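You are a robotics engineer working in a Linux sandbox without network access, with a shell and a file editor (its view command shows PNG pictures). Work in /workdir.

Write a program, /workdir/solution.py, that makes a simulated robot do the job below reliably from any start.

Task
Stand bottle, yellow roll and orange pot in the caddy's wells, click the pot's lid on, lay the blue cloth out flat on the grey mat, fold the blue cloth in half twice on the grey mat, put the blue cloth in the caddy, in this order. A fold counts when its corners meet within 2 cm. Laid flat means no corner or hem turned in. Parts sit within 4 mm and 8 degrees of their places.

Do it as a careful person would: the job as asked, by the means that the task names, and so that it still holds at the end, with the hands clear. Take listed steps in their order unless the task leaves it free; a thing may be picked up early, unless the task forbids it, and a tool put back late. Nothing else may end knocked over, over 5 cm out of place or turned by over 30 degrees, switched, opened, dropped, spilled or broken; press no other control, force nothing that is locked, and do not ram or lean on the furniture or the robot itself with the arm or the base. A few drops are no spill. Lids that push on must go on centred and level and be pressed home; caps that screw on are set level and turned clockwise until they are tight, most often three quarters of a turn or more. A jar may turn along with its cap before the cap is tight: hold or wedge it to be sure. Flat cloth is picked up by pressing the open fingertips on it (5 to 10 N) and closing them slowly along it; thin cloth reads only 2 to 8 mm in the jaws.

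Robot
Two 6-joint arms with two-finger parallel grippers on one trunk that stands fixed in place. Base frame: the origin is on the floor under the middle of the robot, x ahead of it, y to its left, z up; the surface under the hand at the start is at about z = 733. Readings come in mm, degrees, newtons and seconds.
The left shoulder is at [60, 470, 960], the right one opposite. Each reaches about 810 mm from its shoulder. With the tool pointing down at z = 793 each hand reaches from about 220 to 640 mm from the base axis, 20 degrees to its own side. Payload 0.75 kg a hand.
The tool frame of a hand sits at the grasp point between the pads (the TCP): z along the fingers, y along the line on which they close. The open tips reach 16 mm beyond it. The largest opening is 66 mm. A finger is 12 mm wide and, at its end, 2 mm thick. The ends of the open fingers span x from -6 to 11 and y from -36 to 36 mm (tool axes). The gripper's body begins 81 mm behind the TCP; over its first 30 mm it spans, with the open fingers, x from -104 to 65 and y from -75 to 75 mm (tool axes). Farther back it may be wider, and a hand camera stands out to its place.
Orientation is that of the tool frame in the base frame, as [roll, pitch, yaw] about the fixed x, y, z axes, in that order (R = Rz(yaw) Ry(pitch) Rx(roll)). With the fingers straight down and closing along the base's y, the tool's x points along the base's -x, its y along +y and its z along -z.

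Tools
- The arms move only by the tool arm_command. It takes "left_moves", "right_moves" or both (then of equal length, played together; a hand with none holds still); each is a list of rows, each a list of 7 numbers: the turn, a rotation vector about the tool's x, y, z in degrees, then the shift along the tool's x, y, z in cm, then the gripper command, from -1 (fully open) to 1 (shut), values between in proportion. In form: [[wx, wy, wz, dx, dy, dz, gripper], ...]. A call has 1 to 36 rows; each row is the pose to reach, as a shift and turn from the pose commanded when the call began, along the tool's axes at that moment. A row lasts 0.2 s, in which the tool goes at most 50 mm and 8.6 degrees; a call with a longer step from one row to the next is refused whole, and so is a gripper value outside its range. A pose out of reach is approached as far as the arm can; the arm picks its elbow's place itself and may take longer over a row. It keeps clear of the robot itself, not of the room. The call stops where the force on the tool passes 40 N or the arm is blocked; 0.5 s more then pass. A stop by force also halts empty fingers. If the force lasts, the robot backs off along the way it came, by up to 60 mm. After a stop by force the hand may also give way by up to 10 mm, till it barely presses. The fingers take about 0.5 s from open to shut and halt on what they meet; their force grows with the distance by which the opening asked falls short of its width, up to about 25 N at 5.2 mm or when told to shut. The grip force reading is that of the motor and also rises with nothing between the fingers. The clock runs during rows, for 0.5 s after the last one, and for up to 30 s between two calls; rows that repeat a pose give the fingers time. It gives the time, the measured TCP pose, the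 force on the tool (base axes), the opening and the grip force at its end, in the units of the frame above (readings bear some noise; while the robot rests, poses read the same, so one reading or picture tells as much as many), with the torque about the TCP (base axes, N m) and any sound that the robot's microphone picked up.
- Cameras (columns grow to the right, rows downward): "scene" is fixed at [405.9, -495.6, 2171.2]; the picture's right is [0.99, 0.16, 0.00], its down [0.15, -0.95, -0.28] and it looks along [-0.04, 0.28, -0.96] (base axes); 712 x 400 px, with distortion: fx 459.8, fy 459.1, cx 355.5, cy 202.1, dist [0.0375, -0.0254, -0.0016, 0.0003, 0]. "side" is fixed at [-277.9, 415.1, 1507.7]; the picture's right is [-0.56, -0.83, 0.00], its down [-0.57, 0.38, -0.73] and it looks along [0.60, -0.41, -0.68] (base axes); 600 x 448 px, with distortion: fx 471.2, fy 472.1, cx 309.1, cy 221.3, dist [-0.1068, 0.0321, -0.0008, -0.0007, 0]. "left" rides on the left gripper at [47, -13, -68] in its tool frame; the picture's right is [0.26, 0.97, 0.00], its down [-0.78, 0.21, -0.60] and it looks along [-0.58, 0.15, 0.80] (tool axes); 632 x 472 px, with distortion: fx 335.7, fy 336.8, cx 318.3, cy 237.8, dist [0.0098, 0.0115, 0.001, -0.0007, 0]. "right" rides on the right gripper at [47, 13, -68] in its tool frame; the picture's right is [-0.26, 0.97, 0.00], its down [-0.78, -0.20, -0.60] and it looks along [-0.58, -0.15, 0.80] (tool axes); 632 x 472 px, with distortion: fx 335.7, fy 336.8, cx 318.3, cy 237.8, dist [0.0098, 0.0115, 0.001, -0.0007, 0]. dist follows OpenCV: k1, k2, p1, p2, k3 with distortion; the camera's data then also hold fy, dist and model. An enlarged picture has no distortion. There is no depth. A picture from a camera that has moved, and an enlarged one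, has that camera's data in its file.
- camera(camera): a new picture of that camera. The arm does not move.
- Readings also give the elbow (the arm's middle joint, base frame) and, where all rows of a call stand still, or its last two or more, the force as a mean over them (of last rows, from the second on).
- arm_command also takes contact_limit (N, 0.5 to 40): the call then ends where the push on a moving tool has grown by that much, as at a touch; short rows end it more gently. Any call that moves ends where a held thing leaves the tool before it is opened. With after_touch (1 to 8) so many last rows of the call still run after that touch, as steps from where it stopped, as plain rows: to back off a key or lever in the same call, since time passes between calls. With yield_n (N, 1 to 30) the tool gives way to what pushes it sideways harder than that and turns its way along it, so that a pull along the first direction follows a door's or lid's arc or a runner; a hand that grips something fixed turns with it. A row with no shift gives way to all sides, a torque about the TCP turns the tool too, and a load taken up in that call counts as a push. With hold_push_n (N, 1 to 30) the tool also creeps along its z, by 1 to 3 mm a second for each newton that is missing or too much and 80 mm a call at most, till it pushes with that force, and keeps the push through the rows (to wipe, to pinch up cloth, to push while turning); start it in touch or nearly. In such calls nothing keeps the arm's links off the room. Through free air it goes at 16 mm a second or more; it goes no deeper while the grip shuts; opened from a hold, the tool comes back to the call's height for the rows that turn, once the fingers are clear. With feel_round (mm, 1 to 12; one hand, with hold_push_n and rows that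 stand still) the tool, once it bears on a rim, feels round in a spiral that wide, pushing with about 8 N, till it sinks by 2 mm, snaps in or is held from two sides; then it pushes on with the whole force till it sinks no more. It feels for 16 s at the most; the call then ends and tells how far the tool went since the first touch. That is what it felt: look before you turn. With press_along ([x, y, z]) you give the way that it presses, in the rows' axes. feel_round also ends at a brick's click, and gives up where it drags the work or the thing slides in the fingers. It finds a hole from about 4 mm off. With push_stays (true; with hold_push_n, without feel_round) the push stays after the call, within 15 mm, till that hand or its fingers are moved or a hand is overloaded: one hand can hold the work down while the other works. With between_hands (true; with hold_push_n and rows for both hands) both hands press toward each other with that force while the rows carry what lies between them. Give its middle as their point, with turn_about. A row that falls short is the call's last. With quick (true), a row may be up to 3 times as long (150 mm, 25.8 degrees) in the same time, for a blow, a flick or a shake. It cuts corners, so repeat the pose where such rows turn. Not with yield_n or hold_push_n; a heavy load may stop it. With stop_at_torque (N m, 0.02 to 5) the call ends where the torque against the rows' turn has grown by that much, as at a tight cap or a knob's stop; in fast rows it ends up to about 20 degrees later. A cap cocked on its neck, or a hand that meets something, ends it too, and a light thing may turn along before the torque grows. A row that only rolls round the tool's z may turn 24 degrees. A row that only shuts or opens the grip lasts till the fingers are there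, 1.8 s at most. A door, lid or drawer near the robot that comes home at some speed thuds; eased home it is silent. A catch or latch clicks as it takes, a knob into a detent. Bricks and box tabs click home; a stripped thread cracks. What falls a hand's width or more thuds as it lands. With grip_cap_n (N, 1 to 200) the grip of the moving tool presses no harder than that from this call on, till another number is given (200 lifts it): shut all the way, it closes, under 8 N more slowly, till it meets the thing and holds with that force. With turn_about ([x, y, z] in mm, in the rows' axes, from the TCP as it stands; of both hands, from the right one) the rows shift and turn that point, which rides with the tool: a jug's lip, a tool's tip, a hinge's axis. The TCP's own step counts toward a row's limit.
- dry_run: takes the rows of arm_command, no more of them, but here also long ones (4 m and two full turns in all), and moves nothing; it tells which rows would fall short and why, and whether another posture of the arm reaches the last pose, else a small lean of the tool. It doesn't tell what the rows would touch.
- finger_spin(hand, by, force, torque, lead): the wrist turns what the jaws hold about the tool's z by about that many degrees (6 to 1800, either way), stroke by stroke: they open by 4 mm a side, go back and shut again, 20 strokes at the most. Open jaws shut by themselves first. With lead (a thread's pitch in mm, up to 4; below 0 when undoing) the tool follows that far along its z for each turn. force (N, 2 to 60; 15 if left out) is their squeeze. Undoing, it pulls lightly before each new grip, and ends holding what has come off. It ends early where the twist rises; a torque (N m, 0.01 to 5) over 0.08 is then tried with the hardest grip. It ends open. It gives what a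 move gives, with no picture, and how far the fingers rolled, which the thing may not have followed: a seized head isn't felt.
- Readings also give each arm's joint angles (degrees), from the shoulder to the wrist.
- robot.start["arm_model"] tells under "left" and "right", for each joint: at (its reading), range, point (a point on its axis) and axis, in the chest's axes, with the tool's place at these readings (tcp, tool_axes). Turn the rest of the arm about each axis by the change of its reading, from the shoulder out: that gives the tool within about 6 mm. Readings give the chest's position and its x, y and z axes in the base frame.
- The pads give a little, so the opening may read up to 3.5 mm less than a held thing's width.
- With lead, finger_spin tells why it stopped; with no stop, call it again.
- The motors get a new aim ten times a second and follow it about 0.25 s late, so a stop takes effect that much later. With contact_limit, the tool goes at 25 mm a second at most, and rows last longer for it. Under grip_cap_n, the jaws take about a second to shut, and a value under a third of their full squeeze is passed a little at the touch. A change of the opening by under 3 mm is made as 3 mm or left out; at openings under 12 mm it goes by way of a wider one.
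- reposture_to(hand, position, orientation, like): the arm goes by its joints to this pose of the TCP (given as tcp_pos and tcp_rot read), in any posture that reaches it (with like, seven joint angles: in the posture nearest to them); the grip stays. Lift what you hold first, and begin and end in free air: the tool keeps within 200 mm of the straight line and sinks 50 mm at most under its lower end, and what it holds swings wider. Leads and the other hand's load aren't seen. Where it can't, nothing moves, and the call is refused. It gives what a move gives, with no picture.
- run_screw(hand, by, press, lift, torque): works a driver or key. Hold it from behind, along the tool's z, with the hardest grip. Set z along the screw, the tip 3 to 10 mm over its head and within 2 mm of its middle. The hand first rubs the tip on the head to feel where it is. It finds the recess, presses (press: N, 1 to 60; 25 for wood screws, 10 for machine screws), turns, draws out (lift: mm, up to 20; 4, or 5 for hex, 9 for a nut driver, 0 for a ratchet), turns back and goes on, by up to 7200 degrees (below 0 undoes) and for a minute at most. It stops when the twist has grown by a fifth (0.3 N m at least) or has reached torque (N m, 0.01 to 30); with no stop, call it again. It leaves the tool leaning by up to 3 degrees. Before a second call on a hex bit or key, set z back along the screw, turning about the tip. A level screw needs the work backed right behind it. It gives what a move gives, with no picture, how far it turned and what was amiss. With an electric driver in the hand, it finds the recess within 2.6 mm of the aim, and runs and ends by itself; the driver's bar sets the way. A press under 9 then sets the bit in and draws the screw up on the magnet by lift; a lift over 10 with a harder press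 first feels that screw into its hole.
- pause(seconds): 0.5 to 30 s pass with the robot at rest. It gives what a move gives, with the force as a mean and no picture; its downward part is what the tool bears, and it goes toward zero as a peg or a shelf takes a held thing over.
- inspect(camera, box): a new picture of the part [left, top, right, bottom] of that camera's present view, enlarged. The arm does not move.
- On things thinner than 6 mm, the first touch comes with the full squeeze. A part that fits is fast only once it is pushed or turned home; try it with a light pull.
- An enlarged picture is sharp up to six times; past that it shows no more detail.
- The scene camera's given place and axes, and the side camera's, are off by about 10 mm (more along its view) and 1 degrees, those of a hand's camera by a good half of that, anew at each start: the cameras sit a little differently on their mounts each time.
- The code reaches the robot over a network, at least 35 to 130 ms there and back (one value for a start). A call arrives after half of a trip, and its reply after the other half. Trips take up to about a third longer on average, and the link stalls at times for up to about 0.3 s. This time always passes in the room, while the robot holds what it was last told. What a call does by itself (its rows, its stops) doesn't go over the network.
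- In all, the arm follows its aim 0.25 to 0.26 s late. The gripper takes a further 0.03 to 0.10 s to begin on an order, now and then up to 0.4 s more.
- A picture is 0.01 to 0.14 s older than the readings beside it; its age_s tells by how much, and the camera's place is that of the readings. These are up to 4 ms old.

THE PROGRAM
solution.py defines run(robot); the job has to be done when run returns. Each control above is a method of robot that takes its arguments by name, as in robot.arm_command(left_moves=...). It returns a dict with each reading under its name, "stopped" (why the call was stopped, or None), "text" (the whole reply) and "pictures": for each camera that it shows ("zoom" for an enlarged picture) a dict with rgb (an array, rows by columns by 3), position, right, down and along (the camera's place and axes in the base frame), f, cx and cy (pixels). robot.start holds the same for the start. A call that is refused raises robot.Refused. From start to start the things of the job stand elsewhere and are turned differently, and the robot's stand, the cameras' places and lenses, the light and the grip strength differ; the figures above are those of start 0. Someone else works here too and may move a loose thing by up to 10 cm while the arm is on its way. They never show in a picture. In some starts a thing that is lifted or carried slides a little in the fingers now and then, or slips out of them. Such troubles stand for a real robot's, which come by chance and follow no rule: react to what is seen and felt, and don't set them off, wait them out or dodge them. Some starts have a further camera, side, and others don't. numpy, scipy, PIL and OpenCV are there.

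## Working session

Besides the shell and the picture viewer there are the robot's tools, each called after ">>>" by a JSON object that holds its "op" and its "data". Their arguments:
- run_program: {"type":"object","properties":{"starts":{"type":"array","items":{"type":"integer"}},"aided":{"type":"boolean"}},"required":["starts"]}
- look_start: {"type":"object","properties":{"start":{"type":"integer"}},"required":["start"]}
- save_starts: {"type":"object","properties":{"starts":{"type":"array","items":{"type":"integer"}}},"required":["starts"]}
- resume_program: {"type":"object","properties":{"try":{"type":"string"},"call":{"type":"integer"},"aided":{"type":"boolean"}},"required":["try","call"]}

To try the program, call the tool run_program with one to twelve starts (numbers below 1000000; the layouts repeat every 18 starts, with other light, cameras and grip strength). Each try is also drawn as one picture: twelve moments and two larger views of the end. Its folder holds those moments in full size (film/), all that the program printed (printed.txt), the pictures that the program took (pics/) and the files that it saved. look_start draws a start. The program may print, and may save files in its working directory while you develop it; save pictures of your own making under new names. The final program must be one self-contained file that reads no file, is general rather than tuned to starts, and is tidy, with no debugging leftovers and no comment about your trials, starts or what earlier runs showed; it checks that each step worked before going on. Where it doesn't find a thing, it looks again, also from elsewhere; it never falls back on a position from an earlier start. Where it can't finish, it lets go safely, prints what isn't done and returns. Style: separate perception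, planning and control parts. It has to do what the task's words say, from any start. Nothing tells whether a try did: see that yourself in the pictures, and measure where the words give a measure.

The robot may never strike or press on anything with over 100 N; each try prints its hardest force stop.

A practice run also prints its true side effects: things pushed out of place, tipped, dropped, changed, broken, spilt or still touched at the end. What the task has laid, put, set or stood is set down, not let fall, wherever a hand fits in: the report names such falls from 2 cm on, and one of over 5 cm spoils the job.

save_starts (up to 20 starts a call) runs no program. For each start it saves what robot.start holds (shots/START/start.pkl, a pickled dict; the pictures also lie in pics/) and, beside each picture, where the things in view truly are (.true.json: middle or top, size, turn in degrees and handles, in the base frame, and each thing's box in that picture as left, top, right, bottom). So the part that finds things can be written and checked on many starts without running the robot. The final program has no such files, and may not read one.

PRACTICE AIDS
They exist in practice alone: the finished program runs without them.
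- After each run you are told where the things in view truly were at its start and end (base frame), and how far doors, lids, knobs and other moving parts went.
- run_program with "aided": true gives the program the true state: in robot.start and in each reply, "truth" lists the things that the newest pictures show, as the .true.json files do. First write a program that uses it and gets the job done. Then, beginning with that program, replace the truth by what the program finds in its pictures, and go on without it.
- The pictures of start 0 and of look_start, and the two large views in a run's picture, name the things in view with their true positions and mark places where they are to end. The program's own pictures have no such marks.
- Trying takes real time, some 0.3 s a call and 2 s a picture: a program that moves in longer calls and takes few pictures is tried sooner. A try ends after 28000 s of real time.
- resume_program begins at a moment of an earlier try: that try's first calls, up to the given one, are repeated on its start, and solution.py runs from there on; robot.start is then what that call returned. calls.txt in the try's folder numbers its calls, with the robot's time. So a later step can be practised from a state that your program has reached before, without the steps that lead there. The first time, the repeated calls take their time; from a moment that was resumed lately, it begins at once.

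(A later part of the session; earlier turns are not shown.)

```bash
cd /workdir && cat src/50_control.py src/30_cloth_sight.py src/00_head.py
```

```text
# =============================================================================
# Control: arms and cameras
# =============================================================================

class Arm:
    """What is known of one arm: its model, its last readings and what it was last told."""

    def __init__(self, name, start):
        self.name, self.side = name, 1 if name == "left" else -1
        chest = frame(start["chest position"], np.array(start["chest axes"], float).T)
        self.kinematics = Kinematics(start["arm_model"][name], chest)
        self.read(start)
        self.start_afresh(self.read_pose)
        self.aim_opening = min(self.opening, FULL_OPENING)
        self.mount = inverse(self.read_pose) @ given_pose(start["pictures"][name])

    def read(self, reply):
        axes = Rotation.from_euler("xyz", reply[self.name + "_tcp_rot"], degrees=True).as_matrix()
        self.read_pose = frame(reply[self.name + "_tcp_pos"], axes)
        self.joints = np.array(reply[self.name + "_joint angles"], float)[Kinematics.JOINTS]
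        self.opening = float(reply[self.name + "_gripper_width"])
        self.force = np.array(reply.get(self.name + "_mean force", reply[self.name + "_wrist_force"]), float)

    @property
    def pose(self):
        return self.kinematics.true_pose(self.read_pose, self.joints)

    @property
    def position(self):
        return self.pose[:3, 3]

    @property
    def tips(self):
        return apply(self.pose, TIPS)

    def start_afresh(self, command):
        """The motors have been given a new aim by something else than rows."""
        self.command, self.aim = command, self.pose
        self.drive, self.bias = np.zeros(6), np.zeros(6)

    def next_command(self, pose):
        """The command that takes the tool on to the pose, each joint led by what friction holds it back."""
        solve = self.kinematics.solve
        self.drive = np.clip(self.drive + wrap(solve(pose) - solve(self.aim)) / 0.12, -1, 1)
        self.aim = pose
        lever = norm(self.kinematics.shoulder_to_wrist(pose)[:2])
        friction = np.array([0.24, 0.08 + 0.001 * lever, 0.3, 0.12, 0.04, 0.26])
        return self.kinematics.motor_pose(pose, self.drive * friction + self.bias)

    def learn_sag(self):
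        """In free air, what the tool lacks of its aim is added to the commands to come."""
        error = wrap(self.kinematics.solve(self.aim) - self.kinematics.solve(self.pose))
        self.bias, self.aim = np.clip(self.bias + error, -2.5, 2.5), self.pose

    def forget_creep(self):
        """In free air again, after the tool has crept on by itself to keep up a push."""
        self.aim, self.bias = self.pose, np.zeros(6)
        self.command = self.next_command(self.aim)

    def between(self, start, end, share):
        """A pose on the straight way, turning the way that keeps the wrist within its range."""
        (yaw0, lean0), (yaw1, lean1) = yaw_and_lean(start), yaw_and_lean(end)
        yaw0, yaw1 = (self.unwound(yaw, pose) for yaw, pose in ((yaw0, start), (yaw1, end)))
        return hand_pose(start[:3, 3] + share * (end[:3, 3] - start[:3, 3]),
                         yaw0 + share * (yaw1 - yaw0), lean0 + share * (lean1 - lean0))

    def unwound(self, yaw, pose):
        azimuth = self.kinematics.azimuth(pose[:3, 3] - self.kinematics.hand * pose[:3, 2])
        return azimuth + wrap(yaw - azimuth)


class Rig:
    """The robot's controls, in true poses of the base frame."""

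    ROWS = 36

    def __init__(self, robot):
        self.robot = robot
        self.left, self.right = Arm("left", robot.start), Arm("right", robot.start)
        self.arms = (self.left, self.right)
        self.fixed_views = {name: View(picture) for name, picture in robot.start["pictures"].items()
                            if name in ("scene", "side")}
        self.heard = ""

    def other(self, arm):
        return self.right if arm is self.left else self.left

    def _take(self, reply):
        self.reply = reply
        self.heard += " ".join(line for line in reply["text"].lower().splitlines() if line.startswith("heard"))
        for arm in self.arms:
            arm.read(reply)
        return reply

    def play(self, tracks, pressing=False, **options):
        """Play rows of (pose, opening) for each arm; False if the robot cut them short."""
        rows = self._within_row_limits({arm: [(arm.next_command(pose), opening) for pose, opening in track]
                                        for arm, track in tracks.items()})
        for first in range(0, len(next(iter(rows.values()))), self.ROWS):
            parts = {arm: commands[first:first + self.ROWS] for arm, commands in rows.items()}
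            moves = {arm.name + "_moves": [self._row(arm.command, *row) for row in part] for arm, part in parts.items()}
            reply = self._take(self.robot.arm_command(**moves, **options))
            for arm, part in parts.items():
                arm.command, arm.aim_opening = part[-1]
            if reply["stopped"] or "out of reach" in reply["text"]:
                for arm in tracks:
                    arm.start_afresh(arm.read_pose)
                return False
        if not pressing and "hold_push_n" not in options:
            for arm in tracks:
                arm.learn_sag()
        return True

    @staticmethod
    def _within_row_limits(rows):
        short = {arm: [] for arm in rows}
        for k in range(len(next(iter(rows.values())))):
            steps = {arm: (rows[arm][k - 1][0] if k else arm.command, *rows[arm][k]) for arm in rows}
            count = max(1, math.ceil(max(max(np.divide(pose_gap(a, b), (48.0, 8.3))) for a, b, _ in steps.values())))
            for arm, (a, b, opening) in steps.items():
                short[arm] += [(blend(a, b, (n + 1) / count), opening) for n in range(count)]
        return short

    def reposture(self, arm, pose):
        """Go to the pose by the joints, ending elbow up with the wrist unflipped."""
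        command = arm.kinematics.motor_pose(pose)
        like = np.insert(arm.kinematics.solve(pose), 2, 0.0)
        angles = Rotation.from_matrix(command[:3, :3]).as_euler("xyz", degrees=True)
        self._take(self.robot.reposture_to(hand=arm.name, position=command[:3, 3].tolist(),
                                           orientation=angles.tolist(), like=like.tolist()))
        arm.start_afresh(command)

    @staticmethod
    def _row(origin, command, opening):
        step = inverse(origin) @ command
        grip = float(np.clip(1 - 2 * opening / FULL_OPENING, -1, 1))
        return [*map(float, rotation_vector(step[:3, :3])), *map(float, step[:3, 3] / 10), grip]

    def move(self, ways, speed=200.0, opening=None, rest=0, **options):
        """Move arms together along straight lines through equally many poses each."""
        ways = {arm: [arm.aim] + (way if isinstance(way, list) else [way]) for arm, way in ways.items()}
        tracks = {arm: [] for arm in ways}
        for leg in range(len(next(iter(ways.values()))) - 1):
            rows = 0
            for arm, way in ways.items():
                start, end = way[leg], way[leg + 1]
                quarters = [arm.between(start, end, share) for share in np.linspace(0, 1, 5)]
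                distance, angle = 4 * np.max([pose_gap(a, b) for a, b in zip(quarters, quarters[1:])], 0)
                rows = max(rows, math.ceil(distance / (0.2 * speed) - 1e-6), math.ceil(angle / 7.0 - 1e-3))
            for arm, way in ways.items():
                width = arm.aim_opening if opening is None else opening
                tracks[arm] += [(arm.between(way[leg], way[leg + 1], (k + 1) / rows), width) for k in range(rows)]
        for arm, way in ways.items():
            tracks[arm] += [(way[-1], arm.aim_opening if opening is None else opening)] * (rest + (not tracks[arm]))
        return self.play(tracks, **options)

    def settle(self, goals, tolerance=1.0, tries=4):
        """Work off what friction and sag leave between the tools and their goals."""
        for _ in range(tries):
            ways = {arm: goal for arm, goal in goals.items()
                    if max(np.divide(pose_gap(arm.pose, goal), (1.0, 0.6))) > tolerance}
            if not ways or not self.move(ways, speed=60, rest=2):
                break

    def go(self, arm, way, tolerance=None, **options):
        done = self.move({arm: way}, **options)
        if done and tolerance:
            self.settle({arm: way[-1] if isinstance(way, list) else way}, tolerance)
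        return done

    def travel(self, goals, height=905.0, **options):
        """Take the tools to their goals over the top of all that stands on the table."""
        ways = {}
        for arm, goal in goals.items():
            ends = [within_reach(arm, shifted(pose, UP * max(0.0, height - pose[2, 3]))) for pose in (arm.aim, goal)]
            ways[arm] = ends + [goal]
        return self.move(ways, **options)

    def touch_down(self, poses, push):
        """Set the fingertips on the work where the poses have them, and press."""
        hover = {arm: shifted(pose, 16 * UP) for arm, pose in poses.items()}
        self.move(hover, rest=1)
        self.settle(hover, 1.5)
        self.move({arm: shifted(pose, 5 * UP) for arm, pose in poses.items()}, speed=40, pressing=True)
        self.play({arm: [(arm.aim, arm.aim_opening)] * 8 for arm in poses}, hold_push_n=push)

    def lift_off(self, poses):
        """End a push by going to the poses."""
        self.move(poses, speed=60, rest=1, pressing=True)
        for arm in poses:
            arm.forget_creep()

    def set_opening(self, arms, opening, rows=1, **options):
        """Bring the jaws to the opening, over so many rows."""
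        return self.play({arm: [(arm.aim, width) for width in np.linspace(arm.aim_opening, opening, rows + 1)[1:]]
                          for arm in arms}, **options)

    def pause(self, seconds):
        self._take(self.robot.pause(seconds=seconds))

    def hand_view(self, arm):
        view = View(self.robot.camera(camera=arm.name)["pictures"][arm.name], arm.pose @ arm.mount)
        hide_fingers(view, arm.pose, arm.opening)
        return view

    def glimpse(self, arm):
        picture = self.robot.camera(camera=arm.name)["pictures"][arm.name]
        return Glimpse(View(picture), arm.read_pose, arm.joints, arm.opening)

    def overview(self, camera="scene"):
        return View(self.robot.camera(camera=camera)["pictures"][camera], self.fixed_views[camera].pose)

    def close_up(self, points, camera="scene"):
        """An enlarged picture from a fixed camera of the part that holds the points."""
        whole = self.fixed_views[camera]
        pixels = whole.project(points)
        low = np.clip(pixels.min(0) - 3, 0, whole.size - 20)
        high = np.clip(pixels.max(0) + 3, low + 20, whole.size)
        reply = self.robot.inspect(camera=camera, box=[int(v) for v in (*low, *high)])
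        return View(reply["pictures"]["zoom"], whole.pose)


# =============================================================================
# Perception: the cloth's outline
# =============================================================================

CLOTH_SIDE = 293.0
CLOTH_Z = 735.0


class Corner:
    """A point of an outline, with the ways that the outline goes on from it."""

    def __init__(self, index, point, ahead, behind):
        self.index, self.point = index, point
        self.angle = (bearing(behind) - bearing(ahead)) % 360
        self.inward = heading(bearing(ahead) + self.angle / 2)


class Cloth:
    """The cloth as it shows from above: its outline runs anticlockwise, a point every mm."""

    def __init__(self, outline):
        closed = np.concatenate([outline, outline[:1]])
        gone = np.concatenate([[0], np.cumsum(np.linalg.norm(np.diff(closed, axis=0), axis=1))])
        self.outline = np.stack([np.interp(np.arange(0, gone[-1]), gone, closed[:, k]) for k in (0, 1)], 1)
        moments = cv2.moments(self.outline.astype(np.float32))
        self.centre = np.array([moments["m10"], moments["m01"]]) / moments["m00"]
        self.spread = moments["m00"] / CLOTH_SIDE ** 2

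    def depth(self, xy):
        """How far the point lies inside the outline."""
        return cv2.pointPolygonTest(self.outline.astype(np.float32), (float(xy[0]), float(xy[1])), True)

    def entry(self, xy, way, margin):
        """The point on the line through xy that lies by the margin behind where the line enters the cloth."""
        steps = np.arange(-25.0, 40.0)
        inside = [self.depth(xy + step * way) > 0 for step in steps]
        return xy + (steps[np.argmax(inside)] + margin) * way if any(inside) else xy

    def corner_at(self, index, span=30):
        near = self.outline[(index + np.arange(-span, span + 1)) % len(self.outline)]
        ahead, behind = (unit(part.mean(0) - near[span]) for part in (near[-span // 2:], near[:span // 2]))
        return Corner(index, near[span], ahead, behind)

    def corners(self, widest=135.0, span=22):
        """The outline's points, sharpest first."""
        ahead, behind = (np.roll(self.outline, shift, 0) - self.outline for shift in (-span, span))
        angles = np.degrees(np.arctan2(*behind.T[::-1]) - np.arctan2(*ahead.T[::-1])) % 360
        angles = ndimage.gaussian_filter1d(angles, 1.5, mode="wrap")
        sharpest = (angles == ndimage.minimum_filter1d(angles, span + 1, mode="wrap")) & (angles < widest)
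        return sorted((self.corner_at(index) for index in np.flatnonzero(sharpest)), key=lambda corner: corner.angle)

    def between(self, first, last):
        """The outline from one corner on to another."""
        return np.roll(self.outline, -first.index, 0)[:(last.index - first.index) % len(self.outline) + 1]

    def ends(self):
        """The two points that lie farthest apart, the left one first."""
        some = self.outline[::2]
        gaps = np.linalg.norm(some[:, None] - some, axis=2)
        ends = [self.corner_at(2 * index) for index in np.unravel_index(gaps.argmax(), gaps.shape)]
        return sorted(ends, key=lambda end: -end.point[1])

    def line_near(self, start, end, within):
        """A point and the direction of the straight line that best fits the outline beside a stretch."""
        along, offsets = unit(end - start), self.outline - start
        beside = (np.abs(offsets @ along - norm(end - start) / 2) < norm(end - start) / 2)
        beside &= np.abs(offsets @ left_of(along)) < within
        if beside.sum() < 10:
            return start, along
        line = cv2.fitLine(self.outline[beside].astype(np.float32), cv2.DIST_HUBER, 1.5, 0.01, 0.01).ravel()
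        return line[2:].astype(float), line[:2] * np.sign(line[:2] @ along)


def crossing(first, second):
    (a, along_a), (b, along_b) = first, second
    slant = along_a @ left_of(along_b)
    return a + along_a * ((b - a) @ left_of(along_b)) / slant if abs(slant) > 0.1 else (a + b) / 2


class Quad:
    """Four straight sides fitted to an outline; the corners run anticlockwise from the near right one."""

    def __init__(self, cloth):
        self.cloth = cloth
        box = cv2.boxPoints(cv2.minAreaRect(cloth.outline.astype(np.float32))).astype(float)
        corners = np.array(sorted(box, key=lambda corner: (bearing(corner - box.mean(0)) + 180) % 360))
        self.corners = np.roll(corners, -corners.sum(1).argmin(), 0)
        for within in (45, 25, 15):
            lines = [cloth.line_near(a + 0.12 * (b - a), b + 0.12 * (a - b), within)
                     for a, b in map(self.side, range(4))]
            self.corners = np.array([crossing(lines[k - 1], lines[k]) for k in range(4)])
        self.corners = np.array([self._sharpened(k) for k in range(4)])
        self.lengths = np.array([norm(b - a) for a, b in map(self.side, range(4))])
        ways = [bearing(b - a) for a, b in map(self.side, range(4))]
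        self.skew = max(abs(wrap(ways[k] - ways[k - 1] - 90)) for k in range(4))
        self.blunt = np.array([-cloth.depth(corner) for corner in self.corners])
        self.waviness = max(abs(cloth.depth(point)) for k in range(4) for point in np.linspace(*self.side(k), 21)[2:-2])

    def side(self, k):
        """Side 0 is the right one, 1 the far one, 2 the left one and 3 the near one."""
        return self.corners[k % 4], self.corners[(k + 1) % 4]

    def _sharpened(self, k):
        """The corner where the ends of its two sides would meet, unless a part of it is missing."""
        corner = self.corners[k]
        ways = [unit(self.corners[(k + step) % 4] - corner) for step in (1, -1)]
        nearer = crossing(*[self.cloth.line_near(corner + 22 * way, corner + 75 * way, 15) for way in ways])
        return nearer if norm(nearer - corner) < 9 else corner


def cloth_field(view):
    """An image that is over 1 on the blue cloth, in light and shade alike."""
    image = balanced(view)
    return (image[..., 2] - image[..., 0]) / (image[..., 2] + 0.04) * (colour_field(view, "blue") > 0.3) / 0.36


def find_corner(view, near, ahead, outward, z=CLOTH_Z):
    """How far a corner's hem lies ahead of the point and its side outward of it; nan for what doesn't show."""
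    steps = np.arange(-45.0, 45.0, 0.5)
    pixels = view.project(at_height(near + steps[:, None, None] * ahead + steps[:, None] * outward, z))
    shown = view.shows(pixels)
    blue = ndimage.binary_opening(shown & (sample(cloth_field(view), pixels) > 1), iterations=2)

    def border(blue, shown, start, end):
        last = len(steps) - 1 - blue[::-1].argmax(0)
        bare = shown[np.minimum(last + 4, len(steps) - 1), np.arange(len(steps))] & (last < len(steps) - 4)
        good = blue.any(0) & bare & (steps > start) & (steps < end)
        return float(np.median(steps[last[good]])) if good.sum() > 6 else np.nan

    side = border(blue.T, shown.T, -12, 12)
    hem = border(blue, shown, np.nan_to_num(side) - 40, np.nan_to_num(side) - 6)
    return np.array([hem, border(blue.T, shown.T, hem - 13, hem - 3)])


def cloth_share(view, points):
    """The share of the points that the picture shows on blue cloth."""
    pixels = view.project(points)
    shown = view.shows(pixels)
    return float((sample(cloth_field(view), pixels)[shown] > 1).mean()) if shown.any() else 0.0


def find_cloth(view, low, high, z=CLOTH_Z):
    """The largest blue patch of the part of the plan, or None."""
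    plan, grid = plan_image(view, cloth_field(view), low, high, 1.0, z)
    patches, count = ndimage.label(ndimage.binary_opening(plan > 1, iterations=2))
    sizes = np.bincount(patches.ravel(), minlength=2)[1:]
    if sizes.max() < 0.08 * CLOTH_SIDE ** 2:
        return None
    patch = ndimage.binary_dilation(patches == sizes.argmax() + 1, iterations=3, mask=plan > 1)
    fine = cv2.resize(cv2.GaussianBlur(patch.astype(np.float32), (0, 0), 1.0), None, fx=3, fy=3)
    contours = cv2.findContours((fine > 0.45).astype(np.uint8), cv2.RETR_EXTERNAL, cv2.CHAIN_APPROX_NONE)[0]
    outline = grid[0, 0] + (max(contours, key=len)[:, 0, ::-1] - 1) / 3
    outline = ndimage.gaussian_filter1d(outline, 2.0, axis=0, mode="wrap")
    return Cloth(outline if cv2.contourArea(outline.astype(np.float32), True) > 0 else outline[::-1])


"""Pack the cleaning caddy.

The bottle, the roll and the pot are stood in their wells, the lid is clicked on,
and the cloth is spread on the mat, folded twice and laid in the caddy's tray.
Lengths are in mm, angles in degrees, forces in N.
"""
import itertools
import math

import cv2
import numpy as np
from scipy import ndimage
from scipy.optimize import least_squares
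from scipy.spatial.transform import Rotation

TABLE_Z = 730.0
MAT_Z = 733.0
MAT_SIDE = 370.0
TIP_REACH = 16.0
TIPS = np.array([1.1, 0.0, TIP_REACH])
PADS = np.array([1.1, 0.0, 8.0])
FULL_OPENING = 66.0
# Cuts through a finger, in tool axes: z, least and greatest x, least and greatest distance from the jaw's face.
FINGER_SECTIONS = ((TIP_REACH, -4, 6.2, 0, 2), (1, -9.3, 9.1, 0.5, 9.5), (-14, -14.5, 12, 1, 17),
                   (-30, -20.5, 15, 2, 23), (-45, -26, 18, 3, 28))


class Failure(Exception):
    """A step that could not be done."""
```

```bash
cd /workdir && cat dev/cw.py dev/hooks.py dev/full.py; cat sp.sh cl.sh m2.sh
```

```text
def true_corners(rig, mat):
    c = rig.robot.thing('blue cloth') if rig.robot.truth else None
    if not c: return None, None
    m = [t for t in rig.robot.start['truth'] if t['name'] == 'grey mat'][0]
    return apply(mat.pose @ inverse(plan_pose(m['top'], 0)), c['own_corners']), c['lies_open']
SHOT = {}
def watch_cloth(rig, mat):
    g = globals(); g['print'] = lambda *a: log(rig.robot.n, *a); n = itertools.count(); old = find_cloth
    def fc(view, low, high, *a, **k):
        r = old(view, low, high, *a, **k)
        if high[1] - low[1] > 700 and r: SHOT['wide'] = view; return r
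        name = '%03d' % rig.robot.n; save_view(view, 'v_' + name); SHOT['name'] = name
        lo, hi = np.array([215, mat.centre[1]-230]), np.array([mat.centre[0]+225, mat.centre[1]+470]); P = plan_grid(lo, hi, 1.0); im = 0
        for v in (SHOT.get('wide', view), view):
            px = v.project(at_height(P, 735)).astype(np.float32); part = cv2.remap(v.rgb, px[...,0], px[...,1], cv2.INTER_CUBIC)
            im = np.where(v.inside(px)[..., None], part, im)
        im = np.ascontiguousarray(im[::-1, ::-1, ::-1]).clip(0,255).astype(np.uint8); U = lambda q: (int(hi[1]-q[1]), int(hi[0]-q[0])); SHOT['U'] = U
        C, op = true_corners(rig, mat)
        if C is not None:
            for k_, q in enumerate(C):
                u = U(view.on_plane(view.project(q), 735)); cv2.circle(im, u, 2, (0,0,255), -1); cv2.putText(im, 'ABCD'[k_], (u[0]+4,u[1]-4), 0, .6, (0,0,255), 2)
        if mat.centre[1] > -900 and r is not None and r.outline[:,1].max() < mat.centre[1]+225:
            im = im[:, 245:]; U0 = U; SHOT['U'] = lambda q: (U0(q)[0]-245, U0(q)[1]); im = np.ascontiguousarray(im)
        SHOT['im'] = im; cv2.imwrite('a_' + name + '.png', im)
        t = ''
        if r:
            q = Quad(r); t = 'spread %.2f diam %.0f' % (r.spread, norm(np.subtract(*[e.point for e in r.ends()])))
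            if r.spread > .75 or SHOT.get('folding'): t += ' len %s skew %.0f blunt %s wav %.1f c %s' % (q.lengths.round(), q.skew, q.blunt, q.waviness, (q.corners.mean(0)-mat.centre).round())
        if C is not None and SHOT.get('folding'): t += ' gaps %s' % np.array([norm(a-b) for a, b in itertools.combinations(C, 2)]).round()
        log('LOOK', name, op, t, *([C.astype(int).tolist()] if SHOT.get('folding') and C is not None else []))
        return r
    g['find_cloth'] = fc
    def mark(pinches):
        if 'im' not in SHOT: return
        for p in pinches:
            j = p.jaws; a, b = (SHOT['U'](j.middle(j.opening) + s*j.way*j.opening/2) for s in (1, -1)); cv2.line(SHOT['im'], a, b, (0,255,255) if p.arm.side > 0 else (0,255,0), 2)
        cv2.imwrite('a_' + SHOT['name'] + '.png', SHOT['im'])
    def pn(r, h, ps):
        mark(ps); return ['%s%d y%d l%d -> %.1f %s' % (p.arm.name[0], p.jaws.layers, wrap(p.yaw), p.lean, p.arm.opening, (p.arm.tips - at_height(p.jaws.anchor, CLOTH_Z)).round()) for p in ps]
    wrap_log(None, 'cloth_share', lambda r, v, *a: (save_view(v, 'p_%03d' % rig.robot.n), '%.2f' % r)[1:])
    wrap_log(ClothHands, '_pinch', pn)
    wrap_log(SpreadPlanner, 'plan', lambda r, s, *a: (r.kind, len(r.pinches), r.along.round(), 'stalled', s.stalled))
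    wrap_log(ClothHands, 'stretch', lambda r, h, bar, *a: ('%.0f' % bar.length,) if a[-1] else None)
    wrap_log(ClothHands, 'carry', lambda r, h, *a: None if r else ('LOST', rig.left.opening, rig.right.opening))
def resume(robot, path):
    rig, more = load_state(robot, path); mat = Mat(*more['mat']); table = Table(rig, mat); table.caddy = Caddy(more['caddy'], PARTS)
    watch_cloth(rig, mat); return rig, mat, table, ClothWork(rig, table)
def keep_state(rig, table, name): save_state(rig, name, mat=(table.mat.centre, table.mat.yaw), caddy=table.caddy.pose)
def side_shot(rig, name, pts, cam='side'):
    if cam in rig.fixed_views: save_view(rig.close_up(pts, cam), 'a_%03d' % rig.robot.n + name)
def near_shot(rig, p, r=100, name='s', cam='side'):
    side_shot(rig, name, box_points((p[0]-r,p[0]+r),(p[1]-r,p[1]+r),(max(p[2]-r*1.4,733),p[2]+r/4),1000), cam)
def counter(name):
    p = '/workdir/dev/' + name + '.count'; k = int(open(p).read()) if os.path.exists(p) else 0; open(p, 'w').write(str(k+1)); return k

def hshot(rig, arm, tag=''):
    v = rig.hand_view(arm); cv2.imwrite('a_%03d%s.png' % (rig.robot.n, tag), v.rgb[60:330, 110:530, ::-1].astype(np.uint8))
def tc(work, tag):
    work.rig.robot.camera(camera='scene'); C = true_corners(work.rig, work.mat)[0]; log('   ', tag, C.round().astype(int).tolist())
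def quiet_look(work):
    f, SHOT['folding'] = SHOT.get('folding'), 0; q = Quad(work.look()); SHOT['folding'] = f; os.remove('a_%s.png' % SHOT['name']); return q
def watch_folds(work, shots=1):
    rig = work.rig; old = Fold.aim_again
    def aim(s, cloth):
        was = s.target.copy(); old(s, cloth); log('     aim', (s.target - was).round().tolist(), '->', s.target.round().tolist())
        if shots < 2: os.remove('a_%s.png' % SHOT['name'])
        if shots > 1: near_shot(rig, (rig.left.tips + rig.right.tips) / 2, 170, 'm')
    Fold.aim_again = aim
    wrap_log(None, 'find_corner', lambda r, v, *a: save_view(v, 'c_%03d' % rig.robot.n))
    wrap_log(ClothWork, '_follow', lambda r, w, f, bar: (rig.robot.n, r.tolist(), 'lifts', f.lifts, 'tgt', f.target.round().tolist(), 'tips', [a.tips.round().tolist() for a in bar.arms]))
def rebase(rig):
    for a in rig.arms: rig.reposture(a, park_pose(a))
def tray_shot(work,tag='t'):
    rig=work.rig; c=work.table.caddy.point(TRAY_CENTRE); P=box_points((c[0]-130,c[0]+130),(c[1]-130,c[1]+130),(735,770),1000)
    side_shot(rig,tag,P,'scene'); C=true_corners(rig,work.mat)[0]; log('TRAY',np.array([norm(a-b) for a, b in itertools.combinations(C, 2)]).round(),(apply(inverse(work.table.caddy.pose),C)-(0,-35,0)).round().tolist())

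import pickle, time, os, builtins
np.set_printoptions(precision=1, suppress=True, linewidth=170)
_log = None
def log(*a):
    global _log
    if _log is None: _log = open('log.txt', 'w')
    builtins.print(*a, file=_log, flush=True)
class Spy:
    def __init__(s, robot, start=None):
        s._r = robot; s.start = start or robot.start; s.Refused = robot.Refused; s.truth = robot.start.get('truth'); s.n = 0; s.t0 = time.time(); s.rec = []
    def __getattr__(s, name):
        f = getattr(s._r, name)
        def g(**k):
            r = f(**k); s.n += 1; s.last = r; s.rec.append((name, k, {a: b for a, b in r.items() if a not in ('pictures', 'truth')}))
            if r.get('truth'): s.truth = r['truth']
            pass
            extra = [l for l in r['text'].splitlines() if name not in ('camera', 'inspect', 'dry_run') and not l.startswith(('time', 'left_', 'right_', 'chest', 'left joints', 'right joints', 'stops so far'))]
            if extra: log('   [text]', s.n, extra)
            return r
        return g
    def thing(s, name):
        t = [t for t in s.truth if t['name'] == name]
        return t[0] if t else None
def save_state(rig, name='state', **more):
    robot, rig.robot = rig.robot, None
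    st = dict(arms=[(a.kinematics.joint_offsets, a.kinematics.base_offset, a.mount, a.command, a.aim_opening, a.aim, a.drive, a.bias) for a in rig.arms],
              fixed={k: v.pose for k, v in rig.fixed_views.items()}, start=robot.start, n=robot.n, more=more)
    rig.robot = robot
    pickle.dump(st, open(name + '.pkl', 'wb')); log('saved', name, 'at call', robot.n, 'real', round(time.time() - robot.t0))
def load_state(robot, path):
    st = pickle.load(open(path, 'rb')); now = robot.start
    spy = Spy(robot, st['start']); spy.n = st['n']; rig = Rig(spy)
    for a, v in zip(rig.arms, st['arms']):
        a.kinematics.joint_offsets, a.kinematics.base_offset, a.mount, a.command, a.aim_opening, a.aim, a.drive, a.bias = v
    for k in list(rig.fixed_views):
        if k in st['fixed']: rig.fixed_views[k].pose = st['fixed'][k]
        else: del rig.fixed_views[k]
    rig.pause(0.5)
    return rig, st['more']
def save_view(view, name):
    cv2.imwrite(name + '.png', view.rgb[..., ::-1].astype(np.uint8))
    pickle.dump({k: v for k, v in view.__dict__.items() if k in ('focal', 'centre', 'distortion', 'pose', 'size', 'hidden')}, open(name + '.view', 'wb'))
def corners(rig, mat):
    """true cloth corners in the program's frame"""
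    rig.close_up(at_height(np.array([[230,-300],[720,-300],[720,480],[230,480.]]),733))
    c = rig.robot.thing('blue cloth'); m = [t for t in rig.robot.start['truth'] if t['name'] == 'grey mat'][0]
    return apply(mat.pose @ inverse(plan_pose(m['top'], 0)), c['own_corners']), c['lies_open']
def reach_pose(arm, p, closing, slack=15, prefer=None):
    best = None
    for yaw in (closing - 90, closing + 90):
        for lean in range(0, 46, 3):
            for sg in (1,):
                T = hand_pose(p, yaw, sg * lean * heading(yaw))
                if arm.kinematics.reaches(T, slack):
                    cost = lean + 0.1 * abs(wrap(yaw - (arm.kinematics.azimuth(p) if prefer is None else prefer)))
                    if best is None or cost < best[0]: best = (cost, T)
def air_pose(arm, p, yaw=None, least=0, slack=15):
    az = arm.kinematics.azimuth(p)
    for lean in range(least, 100, 2):
        T = hand_pose(p, az if yaw is None else yaw, lean * heading(az))
        if arm.kinematics.reaches(T, slack): return T
    raise Failure('no air pose %s' % p)
def tip_pose(T):
    return shifted(T, -TIP_REACH * T[:3, 2])
def st(arm): return (arm.name, 'tip', apply(arm.pose, [0, 0, 16]), 'F', arm.force, 'open', arm.opening)
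def pinch(rig, spots, opening=40, depth=9, rows=6, tag=None):
    Ts = {}
    for a, (p, closing) in spots.items():
        T = reach_pose(a, at_height(p, 749), closing); Ts[a] = tip_pose(frame(at_height(p, 733), T[:3, :3]))
    rig.move({a: [shifted(a.aim, UP * max(0, 830 - a.aim[2, 3])), shifted(T, UP * 90), shifted(T, UP * 22)] for a, T in Ts.items()}, opening=opening)
    rig.settle({a: shifted(T, UP * 22) for a, T in Ts.items()}, 1.5)
    rig.move({a: shifted(a.aim, -UP * (22 + depth)) for a, T in Ts.items()}, speed=50)
    for a in Ts:
        log('  pressed', st(a), 'want', spots[a][0], 'lean', norm(yaw_and_lean(Ts[a])[1]))
        if tag: save_view(rig.hand_view(a), tag + '0' + a.name)
    rig.set_opening(list(Ts), 0, rows=rows)
    rig.move({a: shifted(T, UP * 40) for a, T in Ts.items()}, speed=80)
    for a in Ts:
        log('  lifted', st(a))
        if tag: save_view(rig.hand_view(a), tag + '1' + a.name)
    return Ts
def down_pose(arm, p, yaw=None, slack=15):
    az = arm.kinematics.azimuth(p)
    for lean in range(0, 100, 2):
        T = tip_pose(hand_pose(p, az if yaw is None else yaw, lean * heading(az)))
        if arm.kinematics.reaches(T, slack): return T
    raise Failure('no pose %s' % p)
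def shot(rig, mat, name, pad=30):
    save_view(rig.close_up(np.concatenate([mat.corners + d for d in at_height(rectangle(pad, pad), 0)])), name)
def trace(rig, save=True):
    """log prints and fits, and save every hand view"""
    g = globals(); g['print'] = lambda *a: log(rig.robot.n, *a)
    old = rig.hand_view
    def hv(arm):
        v = old(arm)
        if save: save_view(v, 'h%03d' % rig.robot.n)
        return v
    rig.hand_view = hv
def wrap_log(owner, name, fmt):
    g = globals(); old = g[name] if owner is None else getattr(owner, name)
    def f(*a, **k):
        r = old(*a, **k); t = fmt(r, *a)
        if t is not None: log('     .' + name, *t)
        return r
    if owner is None: g[name] = f
    else: setattr(owner, name, f)
exec(open('/workdir/dev/cw.py').read())
_run=run; _cal=calibrate
def run(robot):
    robot=Spy(robot); g=globals(); t0=time.time()
    def cal(rig):
        mat=_cal(rig); watch_cloth(rig,mat); SHOT['rig']=rig; return mat
    g['calibrate']=cal
    wrap_log(Stower,'stow',lambda r,s,p:(robot.n,p.name,round(time.time()-t0)))
    sp=ClothWork.spread; k=itertools.count()
    def spread(w):
        n=next(k); SHOT['folding']=0; keep_state(w.rig,w.table,'heap%d'%n); q=sp(w); keep_state(w.rig,w.table,'flat%d'%n); SHOT['folding']=1; log('end',uncovered_end(q)); return q
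    ClothWork.spread=spread
    st=ClothWork.stow
    def stow(w,q,e):
        keep_state(w.rig,w.table,'folded%d'%robot.n); r=st(w,q,e); log('STOW',r,'overhang %.0f'%overhang(w.look(),w.table.caddy)); return r
    ClothWork.stow=stow
    old=Fold.aim_again
    def aim(s,cloth):
        was=s.target.copy(); old(s,cloth); log('     aim',(s.target-was).round().tolist()); os.remove('a_%s.png'%SHOT['name'])
    Fold.aim_again=aim
    wrap_log(None,'find_corner',lambda r,v,*a:save_view(v,'c_%03d'%robot.n))
    wrap_log(ClothWork,'_follow',lambda r,w,f,bar:(robot.n,r.tolist(),f.lifts))
    wrap_log(None,'is_folded',lambda r,*a:None if r else ('REJECTED',))
    pc=pack_caddy
    def pack(*a):
        try: pc(*a)
        except Exception:
            import traceback; log(traceback.format_exc()); raise
    g['pack_caddy']=pack
    _run(robot); log('END',robot.n,round(time.time()-t0))
# compact spreading log of one run: sp.sh dir [from] [to]
python3 - "$@" <<'P'
import sys,re
L=open(sys.argv[1]+'/log.txt').read().splitlines(); out=[]; 
for l in L:
    l=re.sub(r'\s+',' ',l.strip()); l=re.sub(r'\.([ \],])',r'\1',l)
    if l.startswith('LOOK'):
        m=re.match(r'LOOK (\d+) (\S+) spread (\S+) diam (\d+)(.*)',l)
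        if not m: out.append(l); continue
        t=m.group(5); t=re.sub(r' \[\[.*','',t); t=re.sub(r'(\d)\.\d',r'\1',t).replace('[ ','[').replace('blunt ','b').replace('skew ','sk').replace('wav ','w').replace('len ','')
        out.append('%s %s/%s%s'%(m.group(1),m.group(2),m.group(3),t or ' d'+m.group(4)))
    elif out and l.startswith('.plan'): out[-1]+=' >'+l.split()[1][:4]+('' if 'side' not in l else '+' if '[1' in l or '[ 1' in l else '-')
    elif out and l.startswith('._pinch'): out[-1]+=' ('+','.join(m[0]+m[1] for m in re.findall(r'([lr])\d y\S+ l\S+ -> (\S+)',l))+')'
    elif out and l.startswith('.stretch'): out[-1]+=' s'+l.split()[1]
    elif out and 'LOST' in l: out[-1]+=' LOST'
    elif out and 'text' in l: out[-1]+=' T'
a=int(sys.argv[2]) if len(sys.argv)>2 else 0; b=int(sys.argv[3]) if len(sys.argv)>3 else 9999
print('\n'.join(o for o in out if a<=int(o.split()[0] if o[0].isdigit() else o.split()[1])<=b))
P
for d in $(ls -d /workdir/runs/* | tail -${1:-1}); do echo $d; sed -e "s/diam [0-9]* len/len/; s/\.\([] ,]\)/\1/g; s/\.0\([],]\)/\1/g; s/, /,/g; s/  */ /g" $d/log.txt | grep -v "${X:-^$}" | cut -c1-${W:-200}; tail -3 $d/printed.txt | cut -c1-200; done
# montage of the a*.png of the last N runs
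python3 /workdir/montage.py /workdir/pics/m.png ${2:-4} ${3:-400} $(for d in $(ls -d /workdir/runs/* | tail -${1:-1}); do ls $d/${P:-a}*.png; done)
```

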